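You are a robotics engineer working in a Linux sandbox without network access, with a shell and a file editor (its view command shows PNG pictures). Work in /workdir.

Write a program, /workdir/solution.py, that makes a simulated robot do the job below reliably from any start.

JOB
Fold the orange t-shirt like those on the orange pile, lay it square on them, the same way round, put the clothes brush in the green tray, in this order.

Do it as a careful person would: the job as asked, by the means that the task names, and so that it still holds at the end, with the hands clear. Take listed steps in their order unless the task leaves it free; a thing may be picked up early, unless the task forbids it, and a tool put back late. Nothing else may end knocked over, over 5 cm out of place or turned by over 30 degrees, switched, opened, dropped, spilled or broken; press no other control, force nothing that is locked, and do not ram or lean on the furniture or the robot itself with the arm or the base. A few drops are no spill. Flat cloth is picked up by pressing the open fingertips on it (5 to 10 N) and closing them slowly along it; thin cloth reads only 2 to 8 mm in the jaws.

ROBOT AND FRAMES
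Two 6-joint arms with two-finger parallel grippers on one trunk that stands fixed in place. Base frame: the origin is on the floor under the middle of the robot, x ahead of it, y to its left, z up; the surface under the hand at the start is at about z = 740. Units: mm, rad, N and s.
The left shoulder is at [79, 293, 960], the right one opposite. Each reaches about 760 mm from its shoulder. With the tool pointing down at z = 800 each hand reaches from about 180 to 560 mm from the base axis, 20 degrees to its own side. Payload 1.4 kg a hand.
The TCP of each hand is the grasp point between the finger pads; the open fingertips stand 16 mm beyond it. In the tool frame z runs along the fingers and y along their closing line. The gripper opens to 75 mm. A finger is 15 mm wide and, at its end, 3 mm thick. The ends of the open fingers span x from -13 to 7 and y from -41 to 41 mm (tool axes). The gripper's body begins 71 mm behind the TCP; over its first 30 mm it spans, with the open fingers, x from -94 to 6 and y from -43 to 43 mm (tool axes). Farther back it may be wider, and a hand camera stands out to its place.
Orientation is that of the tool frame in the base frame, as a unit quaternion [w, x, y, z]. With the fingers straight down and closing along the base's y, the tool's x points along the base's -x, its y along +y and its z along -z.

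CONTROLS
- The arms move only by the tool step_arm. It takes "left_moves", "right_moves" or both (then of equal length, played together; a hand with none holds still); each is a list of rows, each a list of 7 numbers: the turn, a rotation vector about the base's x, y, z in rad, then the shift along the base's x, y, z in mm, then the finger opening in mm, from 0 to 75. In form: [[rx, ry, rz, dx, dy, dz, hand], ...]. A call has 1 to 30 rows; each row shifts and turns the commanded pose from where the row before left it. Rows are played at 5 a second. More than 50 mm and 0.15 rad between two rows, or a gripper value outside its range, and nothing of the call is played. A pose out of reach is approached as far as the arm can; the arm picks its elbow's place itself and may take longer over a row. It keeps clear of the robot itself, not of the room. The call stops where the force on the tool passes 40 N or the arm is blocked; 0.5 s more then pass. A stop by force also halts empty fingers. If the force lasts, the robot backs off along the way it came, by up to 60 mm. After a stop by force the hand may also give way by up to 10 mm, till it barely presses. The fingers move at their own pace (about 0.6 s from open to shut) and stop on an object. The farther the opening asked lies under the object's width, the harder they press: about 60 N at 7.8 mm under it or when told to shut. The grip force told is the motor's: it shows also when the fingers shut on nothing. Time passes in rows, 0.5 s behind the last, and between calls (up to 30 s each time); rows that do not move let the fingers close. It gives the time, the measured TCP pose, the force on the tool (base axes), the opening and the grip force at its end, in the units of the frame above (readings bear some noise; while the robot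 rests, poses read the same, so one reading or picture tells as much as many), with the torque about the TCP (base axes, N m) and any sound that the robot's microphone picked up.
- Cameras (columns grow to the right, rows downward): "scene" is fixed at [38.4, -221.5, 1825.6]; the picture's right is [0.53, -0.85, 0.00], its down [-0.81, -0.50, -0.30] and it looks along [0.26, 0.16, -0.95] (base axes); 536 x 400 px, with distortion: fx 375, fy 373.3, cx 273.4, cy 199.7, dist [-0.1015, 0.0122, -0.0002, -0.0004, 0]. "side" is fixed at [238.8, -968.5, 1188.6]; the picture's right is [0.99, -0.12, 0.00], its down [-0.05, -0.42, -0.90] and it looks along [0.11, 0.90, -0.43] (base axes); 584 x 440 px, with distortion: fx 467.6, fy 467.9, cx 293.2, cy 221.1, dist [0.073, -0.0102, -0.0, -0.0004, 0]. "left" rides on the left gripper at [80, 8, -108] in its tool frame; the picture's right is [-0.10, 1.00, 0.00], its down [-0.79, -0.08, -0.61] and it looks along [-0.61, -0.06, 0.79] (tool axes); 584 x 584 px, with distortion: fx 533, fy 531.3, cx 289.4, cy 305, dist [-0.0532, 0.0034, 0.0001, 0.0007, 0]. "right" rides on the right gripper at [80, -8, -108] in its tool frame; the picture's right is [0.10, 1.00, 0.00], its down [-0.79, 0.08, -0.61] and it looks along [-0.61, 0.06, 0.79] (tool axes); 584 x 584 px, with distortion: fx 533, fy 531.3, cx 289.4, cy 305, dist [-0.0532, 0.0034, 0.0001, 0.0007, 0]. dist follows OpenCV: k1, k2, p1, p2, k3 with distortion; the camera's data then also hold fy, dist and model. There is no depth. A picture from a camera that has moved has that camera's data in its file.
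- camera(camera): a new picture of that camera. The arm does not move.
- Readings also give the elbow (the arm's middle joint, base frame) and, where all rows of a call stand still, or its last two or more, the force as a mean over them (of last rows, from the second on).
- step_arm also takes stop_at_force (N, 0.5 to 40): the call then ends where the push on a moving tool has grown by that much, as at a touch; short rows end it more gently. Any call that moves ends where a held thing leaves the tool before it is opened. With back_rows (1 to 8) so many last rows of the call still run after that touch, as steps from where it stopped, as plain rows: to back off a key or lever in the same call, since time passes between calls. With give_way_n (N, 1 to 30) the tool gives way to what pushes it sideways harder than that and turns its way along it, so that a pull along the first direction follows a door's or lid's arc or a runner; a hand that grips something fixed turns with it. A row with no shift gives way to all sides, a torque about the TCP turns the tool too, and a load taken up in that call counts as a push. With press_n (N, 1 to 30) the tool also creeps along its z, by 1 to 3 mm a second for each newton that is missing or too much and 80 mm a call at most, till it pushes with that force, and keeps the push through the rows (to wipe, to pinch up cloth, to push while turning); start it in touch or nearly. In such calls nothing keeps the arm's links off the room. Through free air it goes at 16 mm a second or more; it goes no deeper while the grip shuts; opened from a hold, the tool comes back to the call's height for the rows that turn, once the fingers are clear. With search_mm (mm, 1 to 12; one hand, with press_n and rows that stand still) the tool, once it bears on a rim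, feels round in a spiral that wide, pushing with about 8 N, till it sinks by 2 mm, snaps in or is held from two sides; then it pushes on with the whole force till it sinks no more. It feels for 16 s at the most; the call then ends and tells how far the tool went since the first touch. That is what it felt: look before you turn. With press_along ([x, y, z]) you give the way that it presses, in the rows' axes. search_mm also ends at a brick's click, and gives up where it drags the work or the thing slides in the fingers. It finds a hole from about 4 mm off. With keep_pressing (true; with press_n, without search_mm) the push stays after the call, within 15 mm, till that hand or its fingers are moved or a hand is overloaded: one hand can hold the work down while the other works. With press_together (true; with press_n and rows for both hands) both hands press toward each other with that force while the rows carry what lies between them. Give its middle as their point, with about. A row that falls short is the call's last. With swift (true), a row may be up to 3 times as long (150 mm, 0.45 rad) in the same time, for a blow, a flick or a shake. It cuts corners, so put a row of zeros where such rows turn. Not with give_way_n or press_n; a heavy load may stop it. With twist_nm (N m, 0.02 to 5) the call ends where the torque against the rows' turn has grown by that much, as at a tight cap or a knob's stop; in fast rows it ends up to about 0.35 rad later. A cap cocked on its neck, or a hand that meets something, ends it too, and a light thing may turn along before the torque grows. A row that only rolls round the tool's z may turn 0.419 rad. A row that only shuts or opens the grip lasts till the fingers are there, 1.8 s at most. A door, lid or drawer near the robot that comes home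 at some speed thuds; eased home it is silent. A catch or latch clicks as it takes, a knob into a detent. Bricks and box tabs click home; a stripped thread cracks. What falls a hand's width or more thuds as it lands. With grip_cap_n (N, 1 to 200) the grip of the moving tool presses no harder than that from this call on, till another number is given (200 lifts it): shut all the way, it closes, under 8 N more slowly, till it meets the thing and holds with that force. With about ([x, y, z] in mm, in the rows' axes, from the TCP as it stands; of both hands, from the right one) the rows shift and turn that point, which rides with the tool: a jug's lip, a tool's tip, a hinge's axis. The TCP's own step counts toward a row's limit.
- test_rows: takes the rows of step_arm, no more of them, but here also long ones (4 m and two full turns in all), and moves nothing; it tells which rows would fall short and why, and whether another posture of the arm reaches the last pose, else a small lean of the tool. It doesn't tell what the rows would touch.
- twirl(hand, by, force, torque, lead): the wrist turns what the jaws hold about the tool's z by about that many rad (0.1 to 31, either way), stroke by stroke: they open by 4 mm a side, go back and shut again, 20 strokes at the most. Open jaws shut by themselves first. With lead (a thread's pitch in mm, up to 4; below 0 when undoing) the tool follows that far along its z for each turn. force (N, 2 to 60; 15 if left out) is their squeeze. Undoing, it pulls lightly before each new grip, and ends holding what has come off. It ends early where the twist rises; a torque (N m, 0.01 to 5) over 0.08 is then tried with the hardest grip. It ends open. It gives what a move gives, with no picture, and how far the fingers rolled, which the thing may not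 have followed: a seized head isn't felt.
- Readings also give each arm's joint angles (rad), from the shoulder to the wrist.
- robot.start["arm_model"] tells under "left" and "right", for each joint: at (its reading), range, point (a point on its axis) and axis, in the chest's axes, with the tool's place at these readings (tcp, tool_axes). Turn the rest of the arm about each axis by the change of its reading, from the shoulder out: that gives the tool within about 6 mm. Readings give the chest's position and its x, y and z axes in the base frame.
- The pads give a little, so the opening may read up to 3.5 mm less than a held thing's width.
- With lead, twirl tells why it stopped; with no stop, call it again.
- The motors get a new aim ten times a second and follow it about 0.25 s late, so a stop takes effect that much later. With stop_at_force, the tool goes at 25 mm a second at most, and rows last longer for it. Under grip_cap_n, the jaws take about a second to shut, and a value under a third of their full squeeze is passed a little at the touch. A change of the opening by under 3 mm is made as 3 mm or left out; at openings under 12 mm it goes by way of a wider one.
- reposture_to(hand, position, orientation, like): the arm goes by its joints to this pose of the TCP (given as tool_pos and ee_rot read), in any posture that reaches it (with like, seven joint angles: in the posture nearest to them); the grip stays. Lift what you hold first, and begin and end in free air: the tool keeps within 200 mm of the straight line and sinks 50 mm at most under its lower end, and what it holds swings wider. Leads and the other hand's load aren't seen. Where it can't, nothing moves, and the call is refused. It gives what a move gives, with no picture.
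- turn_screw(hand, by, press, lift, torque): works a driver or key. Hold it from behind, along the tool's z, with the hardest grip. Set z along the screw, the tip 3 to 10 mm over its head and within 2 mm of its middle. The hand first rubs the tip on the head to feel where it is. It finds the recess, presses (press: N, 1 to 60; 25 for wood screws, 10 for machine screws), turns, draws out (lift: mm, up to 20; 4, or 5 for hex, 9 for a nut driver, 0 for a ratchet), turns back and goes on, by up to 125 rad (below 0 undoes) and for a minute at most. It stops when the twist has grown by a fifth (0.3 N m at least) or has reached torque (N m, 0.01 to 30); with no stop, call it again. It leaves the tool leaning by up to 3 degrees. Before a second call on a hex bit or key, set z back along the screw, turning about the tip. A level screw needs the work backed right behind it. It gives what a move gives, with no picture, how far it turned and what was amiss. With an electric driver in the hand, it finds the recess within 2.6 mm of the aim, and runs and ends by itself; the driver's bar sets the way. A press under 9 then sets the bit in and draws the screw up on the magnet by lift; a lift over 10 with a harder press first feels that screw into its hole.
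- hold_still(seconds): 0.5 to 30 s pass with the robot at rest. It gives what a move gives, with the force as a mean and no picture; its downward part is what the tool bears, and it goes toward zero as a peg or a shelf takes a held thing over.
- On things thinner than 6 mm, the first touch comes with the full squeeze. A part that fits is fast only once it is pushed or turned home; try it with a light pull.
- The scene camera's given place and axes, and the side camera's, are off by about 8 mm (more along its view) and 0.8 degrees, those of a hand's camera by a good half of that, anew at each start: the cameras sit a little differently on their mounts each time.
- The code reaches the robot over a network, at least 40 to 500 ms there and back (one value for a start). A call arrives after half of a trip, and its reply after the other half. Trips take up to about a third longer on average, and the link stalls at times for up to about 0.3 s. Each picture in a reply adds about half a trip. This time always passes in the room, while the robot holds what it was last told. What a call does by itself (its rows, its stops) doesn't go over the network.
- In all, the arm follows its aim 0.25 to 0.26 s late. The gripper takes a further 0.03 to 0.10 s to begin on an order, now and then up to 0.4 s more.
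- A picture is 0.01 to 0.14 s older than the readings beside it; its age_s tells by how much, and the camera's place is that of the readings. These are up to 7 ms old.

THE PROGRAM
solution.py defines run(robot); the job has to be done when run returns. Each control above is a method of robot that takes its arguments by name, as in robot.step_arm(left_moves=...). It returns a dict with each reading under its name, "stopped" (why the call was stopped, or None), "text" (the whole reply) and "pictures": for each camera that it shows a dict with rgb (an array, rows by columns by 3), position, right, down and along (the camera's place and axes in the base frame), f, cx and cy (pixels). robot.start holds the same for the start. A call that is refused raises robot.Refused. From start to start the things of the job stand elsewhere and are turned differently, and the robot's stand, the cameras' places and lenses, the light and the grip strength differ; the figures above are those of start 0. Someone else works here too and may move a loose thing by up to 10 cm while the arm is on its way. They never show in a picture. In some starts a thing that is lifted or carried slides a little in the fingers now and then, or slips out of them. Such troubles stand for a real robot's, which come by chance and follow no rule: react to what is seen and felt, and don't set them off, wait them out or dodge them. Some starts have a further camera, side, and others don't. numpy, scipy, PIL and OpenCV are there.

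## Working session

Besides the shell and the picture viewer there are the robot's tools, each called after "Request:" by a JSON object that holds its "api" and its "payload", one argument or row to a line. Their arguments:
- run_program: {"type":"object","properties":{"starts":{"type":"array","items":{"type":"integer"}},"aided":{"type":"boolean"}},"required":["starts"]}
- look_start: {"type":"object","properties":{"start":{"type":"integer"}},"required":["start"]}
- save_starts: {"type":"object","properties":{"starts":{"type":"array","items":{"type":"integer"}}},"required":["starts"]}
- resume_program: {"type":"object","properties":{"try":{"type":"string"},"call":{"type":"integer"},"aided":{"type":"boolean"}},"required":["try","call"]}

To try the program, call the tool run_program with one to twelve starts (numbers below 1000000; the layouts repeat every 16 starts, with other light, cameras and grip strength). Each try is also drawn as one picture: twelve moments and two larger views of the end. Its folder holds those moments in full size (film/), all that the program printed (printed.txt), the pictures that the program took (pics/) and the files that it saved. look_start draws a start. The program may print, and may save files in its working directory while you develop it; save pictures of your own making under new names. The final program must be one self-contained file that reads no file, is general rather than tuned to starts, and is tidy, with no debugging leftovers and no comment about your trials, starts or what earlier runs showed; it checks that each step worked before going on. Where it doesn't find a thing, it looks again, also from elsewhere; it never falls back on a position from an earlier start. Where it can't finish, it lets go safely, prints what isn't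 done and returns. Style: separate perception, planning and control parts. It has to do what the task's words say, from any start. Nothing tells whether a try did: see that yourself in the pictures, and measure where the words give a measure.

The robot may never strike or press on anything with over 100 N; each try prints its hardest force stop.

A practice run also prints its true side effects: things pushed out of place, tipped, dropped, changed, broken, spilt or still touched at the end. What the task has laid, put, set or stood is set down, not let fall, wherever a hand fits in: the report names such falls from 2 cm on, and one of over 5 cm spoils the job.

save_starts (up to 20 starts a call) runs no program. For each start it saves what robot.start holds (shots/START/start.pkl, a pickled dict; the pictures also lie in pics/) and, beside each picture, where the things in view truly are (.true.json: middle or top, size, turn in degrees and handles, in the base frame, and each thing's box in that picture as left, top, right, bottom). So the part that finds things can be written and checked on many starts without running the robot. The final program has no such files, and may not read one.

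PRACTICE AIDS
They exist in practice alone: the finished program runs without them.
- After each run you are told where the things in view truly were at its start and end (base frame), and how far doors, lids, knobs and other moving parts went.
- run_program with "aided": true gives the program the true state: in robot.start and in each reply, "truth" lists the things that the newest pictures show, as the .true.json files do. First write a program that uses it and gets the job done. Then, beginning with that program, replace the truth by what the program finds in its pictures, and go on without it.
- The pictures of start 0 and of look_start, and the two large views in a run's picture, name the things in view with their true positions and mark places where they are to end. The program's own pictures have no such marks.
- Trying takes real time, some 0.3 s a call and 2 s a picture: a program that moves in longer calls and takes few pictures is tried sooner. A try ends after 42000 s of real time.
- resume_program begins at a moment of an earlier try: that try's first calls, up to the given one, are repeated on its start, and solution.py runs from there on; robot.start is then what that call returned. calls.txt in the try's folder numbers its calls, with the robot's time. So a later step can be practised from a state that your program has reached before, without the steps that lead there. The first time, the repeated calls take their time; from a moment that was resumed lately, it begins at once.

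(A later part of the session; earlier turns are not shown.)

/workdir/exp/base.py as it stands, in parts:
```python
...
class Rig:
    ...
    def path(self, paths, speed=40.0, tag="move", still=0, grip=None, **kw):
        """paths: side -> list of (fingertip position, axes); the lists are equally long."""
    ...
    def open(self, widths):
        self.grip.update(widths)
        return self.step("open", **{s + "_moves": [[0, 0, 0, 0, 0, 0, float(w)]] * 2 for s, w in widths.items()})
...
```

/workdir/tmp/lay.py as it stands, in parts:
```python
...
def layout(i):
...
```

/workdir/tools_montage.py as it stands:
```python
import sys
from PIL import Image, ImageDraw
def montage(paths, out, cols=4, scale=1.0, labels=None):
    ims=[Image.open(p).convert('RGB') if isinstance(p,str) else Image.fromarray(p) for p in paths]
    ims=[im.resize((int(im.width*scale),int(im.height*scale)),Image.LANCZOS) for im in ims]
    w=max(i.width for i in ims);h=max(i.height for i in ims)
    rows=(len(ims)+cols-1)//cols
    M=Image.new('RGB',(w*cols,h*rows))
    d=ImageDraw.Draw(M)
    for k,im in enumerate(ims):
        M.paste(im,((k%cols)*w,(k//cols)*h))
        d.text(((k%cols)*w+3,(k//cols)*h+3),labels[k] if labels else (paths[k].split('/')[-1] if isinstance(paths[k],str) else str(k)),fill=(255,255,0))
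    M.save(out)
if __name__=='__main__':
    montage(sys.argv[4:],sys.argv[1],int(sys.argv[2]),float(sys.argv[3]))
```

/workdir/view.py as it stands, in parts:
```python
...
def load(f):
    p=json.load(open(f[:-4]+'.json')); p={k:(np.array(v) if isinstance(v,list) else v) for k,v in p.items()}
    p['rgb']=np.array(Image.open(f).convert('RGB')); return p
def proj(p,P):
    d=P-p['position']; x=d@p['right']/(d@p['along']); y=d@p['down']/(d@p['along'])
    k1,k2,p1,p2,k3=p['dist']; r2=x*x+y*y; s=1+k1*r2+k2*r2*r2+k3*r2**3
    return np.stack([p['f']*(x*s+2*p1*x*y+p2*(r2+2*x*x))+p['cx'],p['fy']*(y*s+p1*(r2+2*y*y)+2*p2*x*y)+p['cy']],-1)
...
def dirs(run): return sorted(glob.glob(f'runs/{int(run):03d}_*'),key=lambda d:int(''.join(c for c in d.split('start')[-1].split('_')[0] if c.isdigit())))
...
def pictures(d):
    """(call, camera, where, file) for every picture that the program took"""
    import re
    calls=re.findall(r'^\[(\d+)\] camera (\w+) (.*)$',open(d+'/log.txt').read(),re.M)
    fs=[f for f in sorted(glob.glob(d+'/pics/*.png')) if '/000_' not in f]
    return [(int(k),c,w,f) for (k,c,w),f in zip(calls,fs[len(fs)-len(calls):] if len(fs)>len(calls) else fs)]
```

```bash
cd /workdir && cat v3.py; S=190 N=3 K=2 LAST=1 python3 v3.py 024; ls; ls runs 2>/dev/null | tail -3
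```

```text
"""v3.py RUN [ONLY]: one row per start: every find_garment picture top-down, then the pile at the end (scene, side)"""
import sys,glob,re,os,ast,numpy as np,cv2
from view import load,proj,top,dirs,pictures
from tools_montage import montage
sys.path.insert(0,'tmp'); from lay import layout
S=int(os.environ.get('S',200)); N=int(os.environ.get('N',4)); K=int(os.environ.get('K',1))
def crop(f,c,half,size):
    p=load(f); uv=proj(p,np.array(c,float)); d=(np.array(c)-p['position'])@p['along']; r=half*p['f']/d
    M=np.array([[size/2/r,0,size/2-uv[0]*size/2/r],[0,size/2/r,size/2-uv[1]*size/2/r]])
    return cv2.warpAffine(p['rgb'],M,(size,size),flags=cv2.INTER_CUBIC)
ims=[];lab=[]; black=np.zeros((S,S,3),np.uint8)
for d in dirs(sys.argv[1]):
    n=int(d.split('start')[-1])
    if sys.argv[2:] and str(n) not in sys.argv[2].split(','): continue
    L=layout(n%16); pl=L['folded orange t-shirt']; pc=np.array(pl['centre']); sc=np.array(L['orange shop t-shirt']['centre'])
    P=pictures(d)
    ks=[(k,f) for k,c,w,f in P if c=='scene' and 'find_garment' in w]
    ks=ks[-N:] if os.environ.get('LAST') else ks[:N]
    for k,f in ks:
        ims.append(top(f,(sc[0]+280,sc[0]-260),(sc[1]+260,sc[1]-280),540/S)[:S,:S]); lab.append(f'{n} {k}')
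    for _ in range(N-len(ks)): ims.append(black); lab.append('')
    for cam in ('right','side'):
        k=[f for k,c,w,f in P if c==cam and (w=='' or w.startswith('inspect'))]
        if not k: ims.append(black); lab.append(''); continue
        f=k[-1]
        ims.append(crop(f,pc+[0,0,15],150,S) if cam=='side' else top(f,(pc[0]+160,pc[0]-160),(pc[1]+160,pc[1]-160),320/S,z=795)[:S,:S]); lab.append(f'{n}')
montage(ims,'tmp/a.png',(N+2)*K,1,lab)
an.py
exp
mk.py
mk2.py
pics
runs
shots
solution.py
src
start0
tmp
tools_montage.py
tr.py
v2.py
v3.py
view.py
024_start77
024_start78
024_start79
```

View /workdir/tmp/a.png

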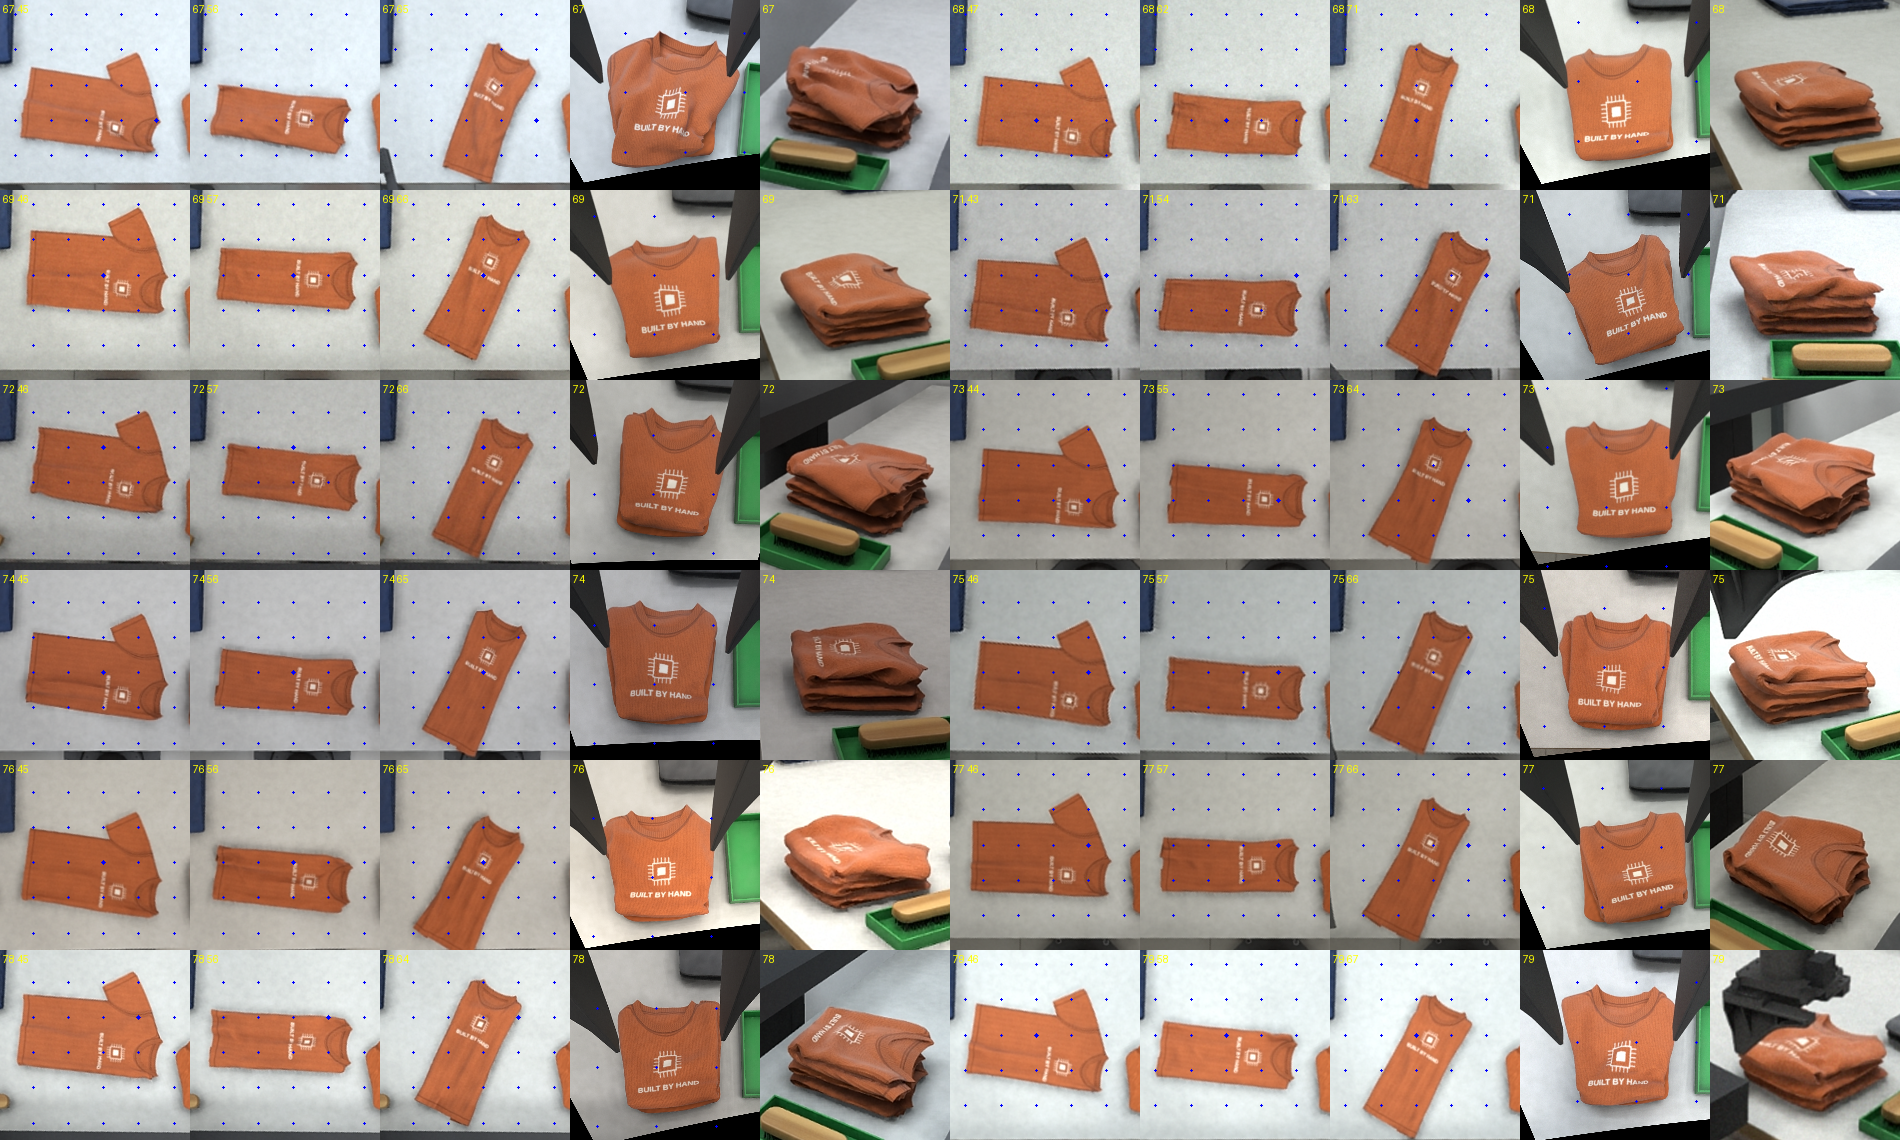

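```bash
cd /workdir && cat an.py; ls runs/024_start69 runs/024_start69/film; cat exp/dbg.py
```

```text
"""an.py RUN: per start: calibration, errors of what was found (found - true), pinches, the end in the pile's frame"""
import sys,re,ast,numpy as np
from view import dirs
sys.path.insert(0,'tmp'); from lay import layout
def I(a): return ','.join(f'{x:.0f}' for x in np.ravel(a))
for d in dirs(sys.argv[1]):
    n=int(d.split('start')[-1])
    if sys.argv[2:] and str(n) not in sys.argv[2].split(','): continue
    pl=layout(n%16)['folded orange t-shirt']; pc=np.array(pl['centre'][:2]); th=np.radians(pl['yaw']+90); F=np.array([[np.cos(th),np.sin(th)],[-np.sin(th),np.cos(th)]])
    out=[f'== {n}']; t=None; lines=open(d+'/log.txt').read().split('\n')
    for i,l in enumerate(lines):
        if l.startswith('{'): t=ast.literal_eval(l)
        m=re.match(r'   > touch_print (\w)\w+ (.*)',l)
        if m: v=re.findall(r'-?[\d.]+',m[2]); out.append(f'cal{m[1]} z{float(v[2]):.0f} {I(list(map(float,v[3:5])))}')
        if re.match(r'   > find pile [\d]',l): out.append(f'overhang {float(l.split()[-1]):.0f}')
        m=re.match(r'   > find (shirt|pile) \((.*?)\)',l)
        if m:
            x,y,z,h,a,b=map(float,re.findall(r'-?[\d.]+',m[2]))
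            if m[1]=='pile': out.append(f'| pile e={I(F@([x,y]-pc))} {h-np.degrees(th):.0f}d {a:.0f}x{b:.0f} z{z:.0f}')
            elif t:
                u=np.array([np.cos(np.radians(h)),np.sin(np.radians(h))]); G=np.array([u,[-u[1],u[0]]]); c=(np.array(t['own_corners']+[t['neck']])[:,:2]-[x,y])@G.T
                out.append(f'\n   {h:.0f}d {a:.0f}x{b:.0f} hem {I(c[:2])} cuff {I(c[2:4])} neck {I(c[4])} z{t["top_z"]:.0f} o{t["lies_open"]}')
            else: out.append(f'| {h:.0f}d {a:.0f}x{b:.0f}')
        if re.match(r'\[\d+\] pinch',l) and not re.match(r'\[\d+\] pinch',lines[i+1]) and not lines[i+1].startswith('      NOTE'):
            out.append('P '+'/'.join(re.findall(r'w=([\d.]+)',l))+' z'+'/'.join(z for z in re.findall(r'\| [lr]\d+ \[ *-?\d+ +-?\d+ +(\d+)\]',l)))
        if re.match(r'\[\d+\] camera scene hang',l) and lines[i+1].startswith('{'):
            h=ast.literal_eval(lines[i+1]); tips=np.array([list(map(float,x.split())) for x in re.findall(r'\| [lr]\d+ \[([-\d ]+)\]',next(x for x in lines[i::-1] if ' t=' in x))])
            m=tips.mean(0); c=np.array(h['own_corners']+[h['neck']])-m; out.append(f'\n   hang at {I(F@(m[:2]-pc))} d={I(F@(tips[0]-tips[1])[:2])} hem {I(c[:2,:2]@F.T)} z{I(c[:2,2])} cuff {I(c[2:4,:2]@F[1])} neck {I(F@c[4,:2])} z{c[4,2]:.0f}')
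        if l.startswith('   > collar'): out.append('\n   collar '+l[12:]+(f' true {I(F@(np.array(t["neck"][:2])-pc))} o{t["lies_open"]}' if t else ''))
        if 'STOP' in l: out.append('STOP('+re.search(r'\] (\w+)',l)[1]+')')
        if 'NOTE' in l: out.append('NOTE('+l[11:50]+')')
        if 'disturbed  True' in l: out.append('MOVED')
    if t:
        out.append(f'\n   END c {I(F@(np.array(t["centre"][:2])-pc))} neck {I(F@(np.array(t["neck"][:2])-pc))} hem {I((np.array(t["own_corners"])[:2,:2]-pc)@F.T)} zh {I(np.array(t["own_corners"])[:,2])} top {t["top_z"]:.0f} o{t["lies_open"]}'+(f' corners {" ".join(I(x) for x in (np.array(t["corners"])[:,:2]-pc)@F.T)}' if 'corners' in t else ''))
    print(' '.join(out))
runs/024_start69:
calls.txt
film
film.png
log.txt
pics
printed.txt
solution.py

runs/024_start69/film:
00_0s.png
01_18s.png
02_43s.png
03_75s.png
04_98s.png
05_114s.png
06_141s.png
07_164s.png
08_193s.png
09_224s.png
10_271s.png
11_286s.png
import os, time, pickle
_run = run
class Spy:
    """Logs calls; hides the truth from the program."""
    def __init__(self, robot):
        self.robot, self.Refused = robot, robot.Refused
        self.start = dict(robot.start)
        self.truth = {t["name"] + ("" if "size" not in t or t.get("centre", [0, 0, 999])[2] > 760 or "folded" not in t["name"] else " low"): t for t in self.start.get("truth", [])}
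        self.log = open("log.txt", "a"); self.n = 0; self.cpu = time.process_time()
    def say(self, *a):
        self.log.write(" ".join(map(str, a)) + "\n"); self.log.flush()
    def where(self):
        import sys
        f = sys._getframe(2); out = []
        while f and f.f_code.co_name != "run":
            out.append(f.f_code.co_name); f = f.f_back
        return "<".join(n for n in out if n not in ("play", "follow", "move", "picture", "views", "find", "wrapped"))[:44]
    def step_arm(self, **kw):
        cpu = time.process_time() - self.cpu
        r = self.robot.step_arm(**kw); self.n += 1
        self.cpu = time.process_time()
        out = f"[{self.n}] {self.where()} t={r['clock']} cpu={cpu:.1f}" + (f" STOP={r['stopped'][:90]}" if r["stopped"] else "")
        for s in SIDES:
            if s + "_moves" in kw:
                w, x, y, z = r[s + "_ee_rot"]; R = Rotation.from_quat([x, y, z, w]).as_matrix()
                e = np.degrees(Rotation.from_matrix(R @ FINGERS_DOWN).as_euler("ZXY"))
                out += f" | {s[0]}{len(kw[s + '_moves'])} {np.round(np.array(r[s + '_tool_pos']) + 16 * R[:, 2]).astype(int)} {np.round([e[0], -e[2], e[1]]).astype(int)} F={np.round(r[s + '_wrist_force']).astype(int)} w={r[s + '_width']}"
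        notes = [l for l in r["text"].split("\n") if l.strip() and not l.startswith(("clock", "left_", "right_", "chest", "left joints", "right joints", "stopped in", "truth"))]
        self.say(out + ("\n      NOTE " + " / ".join(notes)[:300] if notes else ""))
        return r
    def camera(self, camera):
        r = self.robot.camera(camera=camera); self.n += 1
        self.say(f"[{self.n}] camera {camera} {self.where()}")
        for t in r.get("truth", []):
            if t["name"] == "orange shop t-shirt" and camera == "scene":
                self.say({k: v for k, v in t.items() if k != "box"})
            if t["name"] == "clothes brush":
                self.say("   brush", t["centre"], t["yaw"], t["tilt"])
        return r

def _fmt(p):
    if isinstance(p, Patch): return f"({p.x:.0f},{p.y:.0f},{p.z:.0f} {math.degrees(p.heading):.1f}d {p.length:.0f}x{p.width:.0f})"
    if isinstance(p, (tuple, list)): return " ".join(map(_fmt, p))
    if isinstance(p, np.ndarray): return str(np.round(p, 1))
    return str(p) if p is None or isinstance(p, (bool, float)) else ""

def _watch(spy, name):
    f = getattr(Job, name)
    def wrapped(self, *a, **k):
        out = f(self, *a, **k)
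        spy.say("   >", name, a[0] if a and isinstance(a[0], str) else "", _fmt(out))
        return out
    setattr(Job, name, wrapped)

def run(robot):
    spy = Spy(robot)
    sid = IDS.get(tuple(int(round(x * 10)) for x in robot.start["pictures"]["scene"]["position"]), -1) if "pictures" in robot.start and "scene" in robot.start["pictures"] else -1
    for name in ("find", "touch_print", "disturbed"):
        _watch(spy, name)
    global collar_offset
    offset_of = collar_offset
    def collar_offset(*a):
        out = offset_of(*a); spy.say("   > collar", _fmt(out)); return out
    lay = Job.lay_on_pile
    def inspect(self, strip):
        move = self.rig.move; hung = []
        def hang(stages, speed=40.0, *a, **k):
            if speed == 14.0 and not hung:
                hung.append(1)
                spy.camera("scene")
                if "side" in robot.start["pictures"]: spy.camera("side")
            move(stages, speed, *a, **k)
        self.rig.move = hang
        lay(self, strip)
        self.rig.move = move
        p = self.pile
        self.rig.travel({"left": rest_pose(self.arms, "left"), "right": self.arms["right"].fit(Pose(p.at(-85, -8, 215), p.heading, rad(-15)))}, {"right": OPEN})
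        spy.camera("right")
    Job.lay_on_pile = inspect
    if "vary" in globals():
        vary(sid, spy)
    try:
        (globals().get("main") or _run)(spy)
    except Exception:
        import traceback
        print(traceback.format_exc()[-900:])
    if any(k == "side" for k in robot.start.get("pictures", {})):
        spy.camera("side")
```

```bash
cd /workdir && python3 tmp/sl.py 024; python3 tmp/ly.py 024; cat tmp/ly.py; tail -5 runs/024_start69/log.txt | cut -c1-1500
```

```text
024 67 w 140>140 z776>775 hem 7,-24 > -6,-38 | L -144,7 > -147,-6 att -0,10,0 > 1,10,1 z 744,743 | R 96,-5 > 91,-6 d 240,238
024 68 w 154>158 z768>764 hem 17,-52 > 26,-56 | L -132,1 > -150,-18 att 0,10,0 > 5,11,1 z 748,750 | R 86,0 > 93,15 d 219,245
024 69 w 149>155 z764>768 hem 15,-15 > 28,-27 | L -143,2 > -145,-3 att -0,10,0 > 4,12,2 z 743,742 | R 96,-1 > 96,3 d 240,241
024 71 w 148>156 z765>767 hem 6,-28 > 28,-37 | L -152,3 > -162,-5 att -0,10,0 > 4,-11,1 z 743,749 | R 105,-1 > 105,-1 d 257,267
024 72 w 143>143 z765>765 hem 14,-16 > 12,-20 | L -133,4 > -146,-9 att -0,10,0 > 4,-19,1 z 745,746 | R 90,-2 > 92,4 d 223,238
024 73 w 160>169 z768>770 hem 27,-39 > 45,-51 | L -144,2 > -148,-9 att 0,10,0 > 2,11,1 z 743,744 | R 98,-0 > 101,-0 d 243,250
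024 74 w 154>158 z764>764 hem 22,-29 > 20,-37 | L -141,2 > -146,-11 att -0,10,0 > 3,11,1 z 744,746 | R 92,1 > 101,7 d 233,248
024 75 w 146>153 z767>765 hem 13,-26 > 29,-27 | L -141,2 > -147,-9 att 0,10,0 > 3,10,1 z 746,747 | R 95,-1 > 99,4 d 236,246
024 76 w 152>162 z768>766 hem 39,-20 > 65,-30 | L -135,3 > -142,-21 att -0,10,1 > 6,12,0 z 747,748 | R 88,-0 > 96,11 d 223,240
024 77 w 148>156 z767>766 hem 20,-25 > 44,-28 | L -149,-0 > -155,-7 att 0,10,0 > 5,-8,1 z 744,744 | R 102,2 > 101,1 d 251,256
024 78 w 156>161 z768>767 hem 20,-36 > 22,-39 | L -145,1 > -154,-13 att -0,10,0 > 2,-16,1 z 746,743 | R 98,1 > 101,-2 d 243,255
024 79 w 153>161 z772>766 hem 14,-33 > 26,-39 | L -131,2 > -146,-19 att 0,10,0 > 7,2,1 z 746,747 | R 86,2 > 91,12 d 217,239
67 pinch: line-heading 3 biased 9 d88/82 
     neck 89,-57 hem 44,56,75,-47 mid 4 | hands mid -73,-0 yaw -6/-0 dz 7 att 0,43,18 1,43,-19
     neck 96,-33 hem 41,52,71,-87 mid -17 | hands mid -74,14 yaw 7/12 dz -2 att 11,43,19 11,43,-19
     neck 87,-33 hem 37,52,58,-96 mid -22 | hands mid -83,13 yaw 6/12 dz -2 att 11,43,19 11,43,-19
68 pinch: line-heading -4 biased -3 d64/80 
     neck 88,-27 hem 81,3,76,-48 mid -22 | hands mid -67,-9 yaw -2/-4 dz 21 att 1,51,35 -13,35,2
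     neck 82,-8 hem 70,4,72,-46 mid -21 | hands mid -75,-3 yaw 7/4 dz 17 att 8,51,29 -6,33,14
69 pinch: line-heading 9 biased 10 d75/76 
     neck 84,-13 hem 62,26,77,-38 mid -6 | hands mid -71,-5 yaw -1/-1 dz 9 att -1,43,20 -10,34,7
     neck 79,-4 hem 50,25,71,-40 mid -7 | hands mid -78,-3 yaw 3/3 dz 10 att 3,43,20 -8,33,13
71 pinch: line-heading 9 biased 4 d83/69 
     neck 76,-24 hem 46,50,56,-40 mid 5 | hands mid -73,-11 yaw -0/0 dz 6 att 2,43,19 -1,40,-15
     neck 86,3 hem 48,52,89,-61 mid -5 | hands mid -62,-4 yaw 8/10 dz 7 att 10,43,18 5,38,-12
72 pinch: line-heading -11 biased -5 d68/78 
     neck 85,-16 hem 100,31,90,-41 mid -5 | hands mid -70,-8 yaw -2/-1 dz 10 att -2,43,20 -10,34,7
73 pinch: line-heading 7 biased 7 d75/71 
     neck 88,-8 hem 83,50,85,-43 mid 3 | hands mid -70,-6 yaw -1/-0 dz 8 att 1,43,19 0,42,-18
     neck 86,3 hem 75,45,85,-41 mid 2 | hands mid -71,-5 yaw 2/3 dz 7 att 3,43,19 1,41,-17
74 pinch: line-heading 2 biased 3 d62/72 
     neck 87,-17 hem 72,47,81,-26 mid 10 | hands mid -68,-6 yaw 3/1 dz 10 att 0,43,20 -5,38,-11
     neck 90,-3 hem 73,55,87,-16 mid 20 | hands mid -66,1 yaw 6/5 dz 10 att 5,43,20 -3,38,-7
75 pinch: line-heading -8 biased -5 d70/73 
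     neck 83,-26 hem 101,73,79,-60 mid 6 | hands mid -72,-8 yaw -6/-5 dz 5 att 0,44,19 -1,43,-19
     neck 88,-2 hem 100,91,91,-45 mid 23 | hands mid -68,-4 yaw 4/4 dz 5 att 7,44,19 3,41,-17
76 pinch: line-heading -3 biased 0 d60/74 
     neck 93,-12 hem 96,67,80,-57 mid 5 | hands mid -72,-10 yaw 2/0 dz 16 att 2,44,20 -8,36,-3
     neck 85,7 hem 87,71,78,-49 mid 11 | hands mid -77,-8 yaw 8/6 dz 14 att 5,44,20 -5,34,1
     neck 87,-6 hem 94,62,77,-53 mid 5 | hands mid -75,-8 yaw 3/1 dz 13 att 3,44,20 -7,35,-3
77 pinch: line-heading 13 biased 7 d75/66 
     neck 78,-18 hem 78,51,82,-80 mid -15 | hands mid -75,-20 yaw 0/-3 dz 11 att 1,45,19 -3,40,-13
     neck 84,-0 hem 83,60,94,-75 mid -8 | hands mid -70,-17 yaw 5/3 dz 8 att 6,45,18 0,39,-11
78 pinch: line-heading 3 biased 1 d63/67 
     neck 83,-26 hem 88,9,84,-88 mid -39 | hands mid -73,-14 yaw -2/-4 dz 12 att 1,45,18 -6,37,-7
     neck 89,-7 hem 88,17,94,-76 mid -29 | hands mid -69,-10 yaw 4/2 dz 8 att 5,45,9 -1,35,-5
79 pinch: line-heading -7 biased -0 d60/77 
     neck 93,-25 hem 99,29,90,-56 mid -13 | hands mid -67,-16 yaw -2/-3 dz 17 att 1,45,23 -11,34,16
     neck 77,-6 hem 80,51,84,-49 mid 1 | hands mid -80,-12 yaw 7/5 dz 16 att 6,45,20 -5,34,25
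     neck 80,-7 hem 84,54,85,-45 mid 4 | hands mid -77,-7 yaw 7/4 dz 15 att 8,45,21 -4,34,26
"""ly.py RUNS: per lay: neck, hem, hands in the pile's frame"""
import sys,re,ast,numpy as np
sys.path.insert(0,'.');sys.path.insert(0,'tmp')
from view import *
from lay import layout
def I(a): return ','.join(f'{x:.0f}' for x in np.ravel(a))
def hands(l): 
    return {m[0]:(np.array(m[1].split(),float),np.array(m[2].split(),float)) for m in re.findall(r'\| ([lr])\d+ \[([-\d ]+)\] \[([-\d ]+)\]',l)}
for run in sys.argv[1:]:
  for d in dirs(run):
    n=int(d.split('start')[-1]); pl=layout(n%16)['folded orange t-shirt']; pc=np.array(pl['centre'][:2]); th=np.radians(pl['yaw']+90); F=np.array([[np.cos(th),np.sin(th)],[-np.sin(th),np.cos(th)]])
    L=open(d+'/log.txt').read().split('\n'); t=None; H={}; out=''; cal={}
    for i,l in enumerate(L):
        if l.startswith('{'): t=ast.literal_eval(l)
        if ' t=' in l: H.update(hands(l))
        m=re.match(r'   > touch_print (\w)\w+ (.*)',l)
        if m: cal[m[1]]=np.array(list(map(float,re.findall(r'-?[\d.]+',m[2])[3:5])))
        m=re.match(r'   > find shirt \((.*?)\)',l)
        if m: strip=list(map(float,re.findall(r'-?[\d.]+',m[1]))); ts=t
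        if re.match(r'\[\d+\] pinch<take<lay',l):
            c=np.array(ts['own_corners'])[:,:2]; u=np.array(ts['neck'][:2])-(c[0]+c[1])/2; e=(H['l'][0]-H['r'][0])[:2]; db=cal['r']-cal['l']
            pin=f"pinch: line-heading {np.degrees(np.arctan2(e[1],e[0]))-90-strip[3]:.0f} biased {np.degrees(np.arctan2(*(e+db)[::-1]))-90-strip[3]:.0f} d{np.linalg.norm(e):.0f}/{np.linalg.norm(e+db):.0f}"
        if l.startswith('   > collar'):
            hem=(np.array(t['own_corners'])[:2,:2]-pc)@F.T; e=F@(H['l'][0]-H['r'][0])[:2]; eb=e+F@db
            out+=f"\n     neck {I(F@(np.array(t['neck'][:2])-pc))} hem {I(hem)} mid {hem[:,1].mean():.0f} | hands mid {I(F@((H['l'][0]+H['r'][0])[:2]/2-pc))} yaw {np.degrees(np.arctan2(-e[0],e[1])):.0f}/{np.degrees(np.arctan2(-eb[0],eb[1])):.0f} dz {H['l'][0][2]-H['r'][0][2]:.0f} att {I(H['l'][1]-[np.degrees(th)-90,0,0])} {I(H['r'][1]-[np.degrees(th)+90,0,0])}"
    if out: print(n,pin,out)
{'name': 'orange shop t-shirt', 'centre': [368.0, -320.0, 794.0], 'corners': [[443.0, -215.0, 787.0], [272.0, -255.0, 800.0], [289.0, -399.0, 803.0], [465.0, -402.0, 798.0]], 'top_z': 816.0, 'own_corners': [[433.0, -290.0, 788.0], [458.0, -354.0, 786.0], [402.0, -283.0, 797.0], [440.0, -333.0, 794.0]], 'lies_open': 0.28, 'neck': [464.0, -317.0, 782.0]}
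   brush [402.0, -495.0, 759.0] -91.0 0
   > find tray (401,-497,754 0.0d 170x86)
[119] camera side 
   brush [402.0, -495.0, 759.0] -91.0 0
```

```bash
cd /workdir
cat view.py; cat tmp/lay.py; cat tmp/pt.py; grep -n "" runs/024_start69/log.txt | cut -c1-230 | sed -n 60,150p
```

```text
"""view.py RUN [idx=-1] [cols] : top-down rectified scene pictures of every start of a run"""
import sys,glob,json,numpy as np,cv2
from PIL import Image
from tools_montage import montage
def load(f):
    p=json.load(open(f[:-4]+'.json')); p={k:(np.array(v) if isinstance(v,list) else v) for k,v in p.items()}
    p['rgb']=np.array(Image.open(f).convert('RGB')); return p
def proj(p,P):
    d=P-p['position']; x=d@p['right']/(d@p['along']); y=d@p['down']/(d@p['along'])
    k1,k2,p1,p2,k3=p['dist']; r2=x*x+y*y; s=1+k1*r2+k2*r2*r2+k3*r2**3
    return np.stack([p['f']*(x*s+2*p1*x*y+p2*(r2+2*x*x))+p['cx'],p['fy']*(y*s+p1*(r2+2*y*y)+2*p2*x*y)+p['cy']],-1)
def top(f,xr=(720,200),yr=(300,-480),step=2.0,z=745):
    p=load(f)
    X,Y=np.meshgrid(np.arange(xr[0],xr[1],-step),np.arange(yr[0],yr[1],-step),indexing='ij')
    uv=proj(p,np.stack([X,Y,X*0+z],-1)).astype(np.float32)
    im=cv2.remap(p['rgb'],uv[...,0],uv[...,1],cv2.INTER_CUBIC)
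    for x in range(0,1000,100):
        for y in range(-700,700,100):
            r,c=int((xr[0]-x)/step),int((yr[0]-y)/step)
            if 0<=r<im.shape[0] and 0<=c<im.shape[1]: cv2.circle(im,(c,r),2 if (y==0 and x==500) else 1,(0,0,255),-1)
    return im
def dirs(run): return sorted(glob.glob(f'runs/{int(run):03d}_*'),key=lambda d:int(''.join(c for c in d.split('start')[-1].split('_')[0] if c.isdigit())))
if __name__=='__main__':
    idx=[int(i) for i in (sys.argv[2] if len(sys.argv)>2 else '-1').split(',')]
    ims=[];lab=[]
    for d in dirs(sys.argv[1]):
        fs=sorted(glob.glob(d+'/pics/*scene.png'))
        for i in idx:
            if -len(fs)<=i<len(fs): ims.append(top(fs[i]));lab.append(d[9:]+' '+fs[i].split('/')[-1][:3])
    montage(ims,'tmp/a.png',int(sys.argv[3]) if len(sys.argv)>3 else 4,1,lab)
def pictures(d):
    """(call, camera, where, file) for every picture that the program took"""
    import re
    calls=re.findall(r'^\[(\d+)\] camera (\w+) (.*)$',open(d+'/log.txt').read(),re.M)
    fs=[f for f in sorted(glob.glob(d+'/pics/*.png')) if '/000_' not in f]
    return [(int(k),c,w,f) for (k,c,w),f in zip(calls,fs[len(fs)-len(calls):] if len(fs)>len(calls) else fs)]
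import sys,json; sys.path.insert(0,'exp')
from base import *
K={s:Kin(ARM_MODEL[s],np.array([0,0,960.])) for s in SIDES}
def layout(i):
    ts=json.load(open(f'shots/{i}/pics/000_scene.true.json'))['things'] if False else None
    import glob
    out={}
    for f in glob.glob(f'shots/{i}/pics/*.true.json'):
        for t in json.load(open(f))['things']:
            k=t['name']
            if 'centre' not in t: t['centre']=t['top']
            if k=='folded orange t-shirt' and t['centre'][2]<760: k+=' low'
            out[k]=t
    return out
if __name__=='__main__':
    for k,v in layout(0).items(): print(k,v)
    for i in range(16):
        L=layout(i); p=L['folded orange t-shirt']; q=L.get('folded orange t-shirt low'); c=np.array(p['centre']); th=rad(p['yaw']+90)
        d=np.array([math.cos(th),math.sin(th),0]); v=np.cross(UP,d)
        tip=c+d*100+v*78; tip[2]=781+195
        best=max(((K['left'].margin(tip-16*R[:,2],R),y,l) for y in range(-100,-30,5) for l in range(0,95,5) for R in [tool_axes(rad(y),rad(l))]))
        print(i,np.round(c),round(math.degrees(th)),'low',q and (np.round(q['centre']),round(q['yaw']+90)),'dist',round(np.linalg.norm(tip[:2]-K['left'].base)),np.round(best), 'brush',np.round(L['clothes brush']['centre']),L['clothes brush']['yaw'])
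import sys,glob,pickle,numpy as np,time
sys.path.insert(0,'.');sys.path.insert(0,'tmp')
from lay import layout
from view import load,dirs
import types
S=types.ModuleType('S'); sys.modules['S']=S
exec(compile('\n'.join(open(f).read() for f in sorted(glob.glob('src/*.py'))),'src','exec'),S.__dict__)
def fmt(p): return 'None' if p is None else f'({p.x:.0f},{p.y:.0f},{np.degrees(p.heading):.1f}d,{p.length:.0f}x{p.width:.0f})'
def num(d): return int(''.join(c for c in d.split('start')[-1].split('_')[0] if c.isdigit()))
60:[39] unload<fold_under<fold_sides<stack_shirt t=90.7 cpu=0.2 | l2 [463 196 758] [-95  -1   0] F=[ 0  0 -2] w=3.8 | r2 [ 434 -144  757] [86  0  0] F=[ 2  2 -2] w=4.3
61:[40] haul<fold_under<fold_sides<stack_shirt t=93.9 cpu=0.0 | l13 [612 183 923] [-94  14  19] F=[-2  1  1] w=3.8 | r13 [ 581 -154  923] [ 86  14 -13] F=[-7 -2 -2] w=4.3
62:[41] haul<fold_under<fold_sides<stack_shirt t=98.2 cpu=0.0 | l18 [427 197 748] [-95   0   1] F=[ 4 -2  0] w=3.8 | r18 [ 395 -139  748] [86  0  0] F=[5 4 1] w=4.3
63:[42] grip<fold_under<fold_sides<stack_shirt t=99.8 cpu=0.0 | l2 [426 198 748] [-95   0   1] F=[ 1  0 -1] w=29.6 | r2 [ 396 -139  748] [86  0  0] F=[0 0 0] w=30.4
64:[43] rise<fold_under<fold_sides<stack_shirt t=101.0 cpu=0.0 | l3 [425 198 816] [-95   0   1] F=[-1  1 -2] w=29.6 | r3 [ 394 -140  816] [86  0  0] F=[ 0 -1 -2] w=30.4
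65:[44] travel<find_garment<fold_under<fold_sides<st t=107.1 cpu=0.0 | l27 [262 335 962] [10  5  0] F=[ 0 -1 -3] w=29.6 | r27 [ 163 -478  962] [-60   5   0] F=[-1  3 -2] w=30.4
66:[45] camera scene find_garment<fold_under<fold_sides<stack_shi
67:{'name': 'orange shop t-shirt', 'centre': [494.0, 9.0, 745.0], 'corners': [[406.0, 215.0, 753.0], [396.0, -172.0, 750.0], [674.0, -107.0, 743.0], [617.0, 204.0, 747.0]], 'top_z': 761.0, 'own_corners': [[617.0, 204.0, 747.0], [4
68:   brush [415.0, 429.0, 755.0] -62.0 0
69:   > find shirt (513,26,742 -85.7d 392x215)
70:[46] camera scene find_garment<fold_sides<stack_shirt
71:{'name': 'orange shop t-shirt', 'centre': [494.0, 9.0, 745.0], 'corners': [[406.0, 215.0, 753.0], [396.0, -172.0, 750.0], [674.0, -107.0, 743.0], [617.0, 204.0, 747.0]], 'top_z': 761.0, 'own_corners': [[617.0, 204.0, 747.0], [4
72:   brush [415.0, 429.0, 755.0] -62.0 0
73:   > find shirt (454,24,742 -94.3d 389x300)
74:[47] travel<approach<take<fold_under<fold_sides<s t=114.0 cpu=0.2 | l28 [539 189 774] [-94   0   0] F=[-1  1  2] w=49.6 | r28 [ 523 -149  774] [85  1  0] F=[ 0 -1  2] w=50.5
75:[48] camera scene disturbed<approach<take<fold_under<fold_side
76:{'name': 'orange shop t-shirt', 'centre': [494.0, 9.0, 745.0], 'corners': [[406.0, 215.0, 753.0], [396.0, -172.0, 750.0], [674.0, -107.0, 743.0], [617.0, 204.0, 747.0]], 'top_z': 761.0, 'own_corners': [[617.0, 204.0, 747.0], [4
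77:   brush [415.0, 429.0, 755.0] -62.0 0
78:   > disturbed  False
79:[49] pinch<take<fold_under<fold_sides<stack_shirt t=115.1 cpu=0.1 | l1 [540 188 748] [-94   0   0] F=[-2  0  1] w=49.6 | r1 [ 524 -150  747] [86  0  0] F=[-8 -3  1] w=50.5
80:[50] pinch<take<fold_under<fold_sides<stack_shirt t=123.5 cpu=0.0 | l14 [536 192 741] [-94  -1  -1] F=[-6  0 12] w=4.1 | r14 [ 521 -153  740] [85 -1  1] F=[ 3  2 14] w=4.6
81:[51] unload<fold_under<fold_sides<stack_shirt t=124.5 cpu=0.0 | l2 [539 189 755] [-94  -1   0] F=[ 1  0 -2] w=4.1 | r2 [ 524 -151  754] [85 -1  0] F=[-2  0 -1] w=4.3
82:[52] haul<fold_under<fold_sides<stack_shirt t=127.8 cpu=0.0 | l13 [391 200 892] [-95   0   0] F=[ 4 -2  0] w=4.1 | r13 [ 376 -138  903] [86  0  0] F=[4 3 0] w=4.3
83:[53] haul<fold_under<fold_sides<stack_shirt t=132.1 cpu=0.0 | l18 [554 187 751] [-94   0   0] F=[-9  2  2] w=4.1 | r18 [ 539 -150  751] [85  0 -1] F=[2 1 0] w=4.3
84:[54] grip<fold_under<fold_sides<stack_shirt t=133.3 cpu=0.0 | l2 [553 187 751] [-94   0   0] F=[2 0 1] w=29.9 | r2 [ 538 -151  749] [85  0  0] F=[3 2 0] w=30.2
85:[55] rise<fold_under<fold_sides<stack_shirt t=134.8 cpu=0.0 | l3 [554 187 817] [-94   1   2] F=[-2  0 -1] w=29.9 | r3 [ 538 -152  817] [85  2 -2] F=[10  3  0] w=30.2
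86:[56] travel<find_garment<fold_under<fold_sides<st t=140.8 cpu=0.1 | l27 [264 335 962] [9 5 0] F=[ 1  0 -1] w=29.9 | r27 [ 164 -478  961] [-60   5   0] F=[-1  2 -2] w=30.2
87:[57] camera scene find_garment<fold_under<fold_sides<stack_shi
88:{'name': 'orange shop t-shirt', 'centre': [484.0, 8.0, 748.0], 'corners': [[423.0, 214.0, 742.0], [397.0, -155.0, 741.0], [548.0, -163.0, 756.0], [567.0, 204.0, 745.0]], 'top_z': 764.0, 'own_corners': [[510.0, 210.0, 742.0], [4
89:   brush [415.0, 429.0, 755.0] -62.0 0
90:   > find shirt (483,20,742 -93.5d 387x149)
91:[58] travel<approach<slide<stack_shirt t=146.6 cpu=0.2 | l22 [492 163 773] [-93  10   0] F=[-3  0  1] w=74.8 | r22 [476 -74 775] [-10  10   0] F=[0 1 2] w=0.0
92:[59] camera scene disturbed<approach<slide<stack_shirt
93:{'name': 'orange shop t-shirt', 'centre': [484.0, 8.0, 748.0], 'corners': [[423.0, 214.0, 742.0], [397.0, -155.0, 741.0], [548.0, -163.0, 756.0], [567.0, 204.0, 745.0]], 'top_z': 764.0, 'own_corners': [[510.0, 210.0, 742.0], [4
94:   brush [415.0, 429.0, 755.0] -62.0 0
95:   > disturbed  False
96:[60] slide<slide<stack_shirt t=147.7 cpu=0.1 | l1 [494 163 748] [-94  10   0] F=[-7  3  1] w=74.8 | r1 [477 -76 748] [-9 10  0] F=[-1  0  4] w=0.0
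97:[61] grip<press<slide<slide<stack_shirt t=149.7 cpu=0.0 | l7 [494 163 744] [-94  10   0] F=[-3  0  5] w=74.8 | r7 [476 -76 746] [-9 10  0] F=[0 0 6] w=0.0
98:[62] grip<press<slide<slide<stack_shirt t=150.9 cpu=0.0 | l3 [494 163 743] [-94  10   0] F=[-4  1  7] w=74.8 | r3 [476 -76 746] [-9 10  0] F=[-1  0  7] w=0.0
99:[63] slide<slide<stack_shirt t=156.8 cpu=0.0 | l26 [325  75 742] [-21  12   2] F=[0 4 7] w=74.8 | r26 [546 -22 747] [63 18 -3] F=[5 1 7] w=0.0
100:[64] rise<slide<slide<stack_shirt t=158.1 cpu=0.0 | l3 [314  74 808] [-21  10   1] F=[ 1  0 -2] w=74.8 | r3 [548 -15 812] [64 22 -4] F=[10  5  0] w=0.0
101:[65] travel<find_garment<slide<stack_shirt t=164.2 cpu=0.0 | l27 [263 334 961] [11  5  0] F=[-4  0 -2] w=74.8 | r27 [ 163 -478  961] [-60   6   0] F=[-2  2 -1] w=0.0
102:[66] camera scene find_garment<slide<stack_shirt
103:{'name': 'orange shop t-shirt', 'centre': [470.0, 10.0, 748.0], 'corners': [[326.0, 169.0, 750.0], [252.0, 20.0, 743.0], [586.0, -131.0, 741.0], [653.0, 6.0, 756.0]], 'top_z': 768.0, 'own_corners': [[298.0, 122.0, 742.0], [273
104:   brush [415.0, 429.0, 755.0] -62.0 0
105:   > find shirt (458,16,742 -25.0d 388x155)
106:[67] camera scene find_pile<lay_on_pile<inspect<stack_shirt
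107:{'name': 'orange shop t-shirt', 'centre': [470.0, 10.0, 748.0], 'corners': [[326.0, 169.0, 750.0], [252.0, 20.0, 743.0], [586.0, -131.0, 741.0], [653.0, 6.0, 756.0]], 'top_z': 768.0, 'own_corners': [[298.0, 122.0, 742.0], [273
108:   brush [415.0, 429.0, 755.0] -62.0 0
109:   > find pile (379,-324,772 2.5d 188x171)
110:[68] hang<travel<approach<take<lay_on_pile<inspec t=171.3 cpu=0.2 | l28 [479  60 779] [-115   34    0] F=[-2  0  2] w=74.8 | r28 [438 -28 780] [65 33  0] F=[1 1 1] w=75.1
111:[69] camera scene disturbed<approach<take<lay_on_pile<inspect<
112:{'name': 'orange shop t-shirt', 'centre': [470.0, 10.0, 748.0], 'corners': [[326.0, 169.0, 750.0], [252.0, 20.0, 743.0], [586.0, -131.0, 741.0], [653.0, 6.0, 756.0]], 'top_z': 768.0, 'own_corners': [[298.0, 122.0, 742.0], [273
113:   brush [415.0, 429.0, 755.0] -62.0 0
114:   > disturbed  False
115:[70] hang<pinch<take<lay_on_pile<inspect<stack_sh t=172.3 cpu=0.1 | l1 [479  60 752] [-115   34    0] F=[0 0 2] w=74.8 | r1 [437 -29 752] [65 34  0] F=[0 0 2] w=75.1
116:[71] pinch<take<lay_on_pile<inspect<stack_shirt t=182.6 cpu=0.0 | l19 [470  57 740] [-114   37   -2] F=[-4  4 17] w=6.1 | r19 [450 -15 745] [66 40 -1] F=[-1 -2 15] w=7.2
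117:[72] hang<unload<lay_on_pile<inspect<stack_shirt t=184.6 cpu=0.5 | l2 [477  61 751] [-115   35   -1] F=[-1  0 -2] w=5.2 | r2 [437 -30 754] [65 35  0] F=[ 0 -1 -1] w=7.0
118:[73] haul<lay_on_pile<inspect<stack_shirt t=188.0 cpu=0.0 | l14 [480  62 996] [-106   52    7] F=[ 3 -2 -1] w=5.2 | r14 [436 -32 994] [65 59 -1] F=[ 1  3 -2] w=7.0
119:[74] haul<lay_on_pile<inspect<stack_shirt t=192.8 cpu=0.0 | l21 [ 520 -251 1000] [-86  62  37] F=[ 0 -2  1] w=4.9 | r21 [ 519 -356  997] [ 80  53 -18] F=[0 2 1] w=7.0
120:[75] haul<lay_on_pile<inspect<stack_shirt t=198.4 cpu=0.0 | l25 [ 311 -273  806] [-88  43  20] F=[-2  5  1] w=4.9 | r25 [ 315 -381  797] [83 34  7] F=[ 2 -2  1] w=7.0
121:[76] camera scene lay_on_pile<inspect<stack_shirt
122:{'name': 'orange shop t-shirt', 'centre': [376.0, -324.0, 796.0], 'corners': [[455.0, -227.0, 789.0], [298.0, -257.0, 818.0], [313.0, -403.0, 788.0], [466.0, -409.0, 791.0]], 'top_z': 831.0, 'own_corners': [[445.0, -289.0, 788
123:   brush [415.0, 429.0, 755.0] -62.0 0
124:   > collar [  3. -15.]
125:[77] haul<lay_on_pile<inspect<stack_shirt t=203.8 cpu=0.4 | l21 [ 513 -261  992] [-84  62  35] F=[ 6 -8 -1] w=4.9 | r21 [ 522 -366  992] [ 81  50 -19] F=[2 0 2] w=7.0
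126:[78] haul<lay_on_pile<inspect<stack_shirt t=209.3 cpu=0.0 | l24 [ 300 -271  810] [-84  43  20] F=[0 1 1] w=4.9 | r24 [ 312 -379  800] [85 33 13] F=[ 3 -1  0] w=7.0
127:[79] camera scene lay_on_pile<inspect<stack_shirt
128:{'name': 'orange shop t-shirt', 'centre': [369.0, -320.0, 796.0], 'corners': [[442.0, -215.0, 787.0], [288.0, -254.0, 822.0], [308.0, -401.0, 792.0], [464.0, -403.0, 799.0]], 'top_z': 834.0, 'own_corners': [[433.0, -290.0, 789
129:   brush [415.0, 429.0, 755.0] -62.0 0
130:   > collar [-4.5 -4.5]
131:[80] grip<lay_on_pile<inspect<stack_shirt t=210.7 cpu=0.0 | l2 [ 301 -270  809] [-84  43  20] F=[0 0 0] w=29.9 | r2 [ 311 -380  799] [86 33 13] F=[ 2 -2 -1] w=29.9
132:[81] hang<lay_on_pile<inspect<stack_shirt t=212.3 cpu=0.0 | l5 [ 274 -251  878] [-84  33   0] F=[ 2 -5 -1] w=29.9 | r5 [ 291 -400  877] [87 26 18] F=[-2  2  0] w=29.9
133:[82] hang<travel<lay_on_pile<inspect<stack_shirt t=218.2 cpu=0.0 | l26 [261 334 961] [10  5  0] F=[ 0  0 -2] w=29.9 | r26 [ 163 -478  960] [-60   5   1] F=[ 0  1 -1] w=29.9
134:[83] camera scene lay_on_pile<inspect<stack_shirt
135:{'name': 'orange shop t-shirt', 'centre': [368.0, -320.0, 794.0], 'corners': [[443.0, -215.0, 787.0], [272.0, -255.0, 800.0], [289.0, -399.0, 803.0], [465.0, -402.0, 798.0]], 'top_z': 816.0, 'own_corners': [[433.0, -290.0, 788
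136:   brush [415.0, 429.0, 755.0] -62.0 0
137:   > find pile 19.395132320917654
138:[84] travel<inspect<stack_shirt t=221.8 cpu=0.1 | l14 [262 336 961] [10  5  0] F=[3 0 1] w=29.9 | r14 [ 295 -335  987] [ 2 -3 -1] F=[-4  0 -2] w=74.5
139:[85] camera right inspect<stack_shirt
140:   brush [415.0, 429.0, 755.0] -62.0 0
141:[86] travel<find_brush<stow_brush t=224.2 cpu=0.0 | l8 [228 418 960] [35  5  0] F=[1 0 1] w=29.9 | r8 [ 260 -337  961] [-9  5  0] F=[2 0 1] w=74.5
142:[87] camera scene find_brush<stow_brush
143:{'name': 'orange shop t-shirt', 'centre': [368.0, -320.0, 794.0], 'corners': [[443.0, -215.0, 787.0], [272.0, -255.0, 800.0], [289.0, -399.0, 803.0], [465.0, -402.0, 798.0]], 'top_z': 816.0, 'own_corners': [[433.0, -290.0, 788
144:   brush [415.0, 429.0, 755.0] -62.0 0
145:   > find brush (412,433,768 27.6d 121x40)
146:[88] travel<take_brush<carry_brush<stow_brush t=227.5 cpu=0.1 | l9 [390 422 810] [27  0  0] F=[0 0 2] w=74.8
147:[89] camera left hand_view<take_brush<carry_brush<stow_brush
148:   brush [415.0, 429.0, 755.0] -62.0 0
149:[90] take_brush<carry_brush<stow_brush t=228.6 cpu=0.0 | l1 [408 420 785] [28  0  0] F=[-4 -1  1] w=74.8
150:[91] take_brush<carry_brush<stow_brush t=230.6 cpu=0.0 | l5 [411 423 750] [28  1  0] F=[-1  0  1] w=74.8
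```

```bash
cd /workdir && cat > pk.py <<'E'
"""pk.py RUN [starts]: bare pile | packet (scene) | packet (hand), top-down in the true pile's frame, with its rectangle and 25 mm margins"""
import sys,os,re,ast,numpy as np,cv2
from view import load,proj,dirs,pictures
from tools_montage import montage
sys.path.insert(0,'tmp'); from lay import layout
S=int(os.environ.get('S',300)); K=int(os.environ.get('K',2)); H=150
def grid(f,pc,F,z,off=(0,0)):
    a,b=np.meshgrid(np.linspace(H,-H,S),np.linspace(H,-H,S),indexing='ij')
    P=np.dstack([pc+np.dstack([a+off[0],b+off[1]])@F,a*0+z]); p=load(f); uv=proj(p,P).astype(np.float32)
    return cv2.remap(p['rgb'],uv[...,0],uv[...,1],cv2.INTER_CUBIC)
def px(a,b): return int((H-b)/2/H*S),int((H-a)/2/H*S)
def deco(im,pts=()):
    im=im.copy(); cv2.rectangle(im,px(99.5,90),px(-99.5,-90),(0,0,255),1)
    for q in pts: cv2.circle(im,px(*q),2,(0,255,255),-1)
    return im
def logo(im):
    f=im.astype(np.float32); pale=f[...,2]/np.maximum(f[...,0],1); m=np.zeros(pale.shape,bool); c=S//2; m[c-int(S*.17):c+int(S*.2),c-int(S*.17):c+int(S*.17)]=1
    b=cv2.GaussianBlur((pale-np.median(pale[m]))*m,(0,0),14*S/2/H); r,k=np.unravel_index(b.argmax(),b.shape); return np.array([H-r*2*H/S,H-k*2*H/S])
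ims=[];lab=[]
for d in dirs(sys.argv[1]):
    n=int(d.split('start')[-1])
    if sys.argv[2:] and str(n) not in sys.argv[2].split(','): continue
    pl=layout(n%16)['folded orange t-shirt']; pc=np.array(pl['centre'][:2]); th=np.radians(pl['yaw']+90); F=np.array([[np.cos(th),np.sin(th)],[-np.sin(th),np.cos(th)]])
    P=pictures(d); T=[ast.literal_eval(l) for l in open(d+'/log.txt') if l.startswith('{')]
    bare=[f for k,c,w,f in P if c=='scene' and w.startswith('find_pile')]
    cov=[f for k,c,w,f in P if c=='scene' and w.startswith('lay_on_pile')]
    if not bare or not cov: continue
    off=logo(grid(bare[-1],pc,F,781))-[-22,0]
    pts=(np.array(T[-1]['corners']+[T[-1]['neck']]+T[-1]['own_corners'][:2])[:,:2]-pc)@F.T if T else ()
    if os.environ.get('BARE'): ims.append(deco(grid(bare[-1],pc,F,781,off))); lab.append(f'{n} {off.round()}')
    ims.append(deco(grid(cov[-1],pc,F,797,off),pts)); lab.append(str(n))
    h=[f for k,c,w,f in P if c=='right' and w.startswith('inspect')]
    if h: 
        im=grid(h[-1],pc,F,800); o=logo(im)-logo(grid(cov[-1],pc,F,808,off)); ims.append(deco(grid(h[-1],pc,F,800,o),pts)); lab.append(str(n))
montage(ims,'tmp/a.png',int(os.environ.get('C',6)),1,lab)
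E
BARE=1 S=240 C=6 python3 pk.py 024
```

```text
(no output)
```

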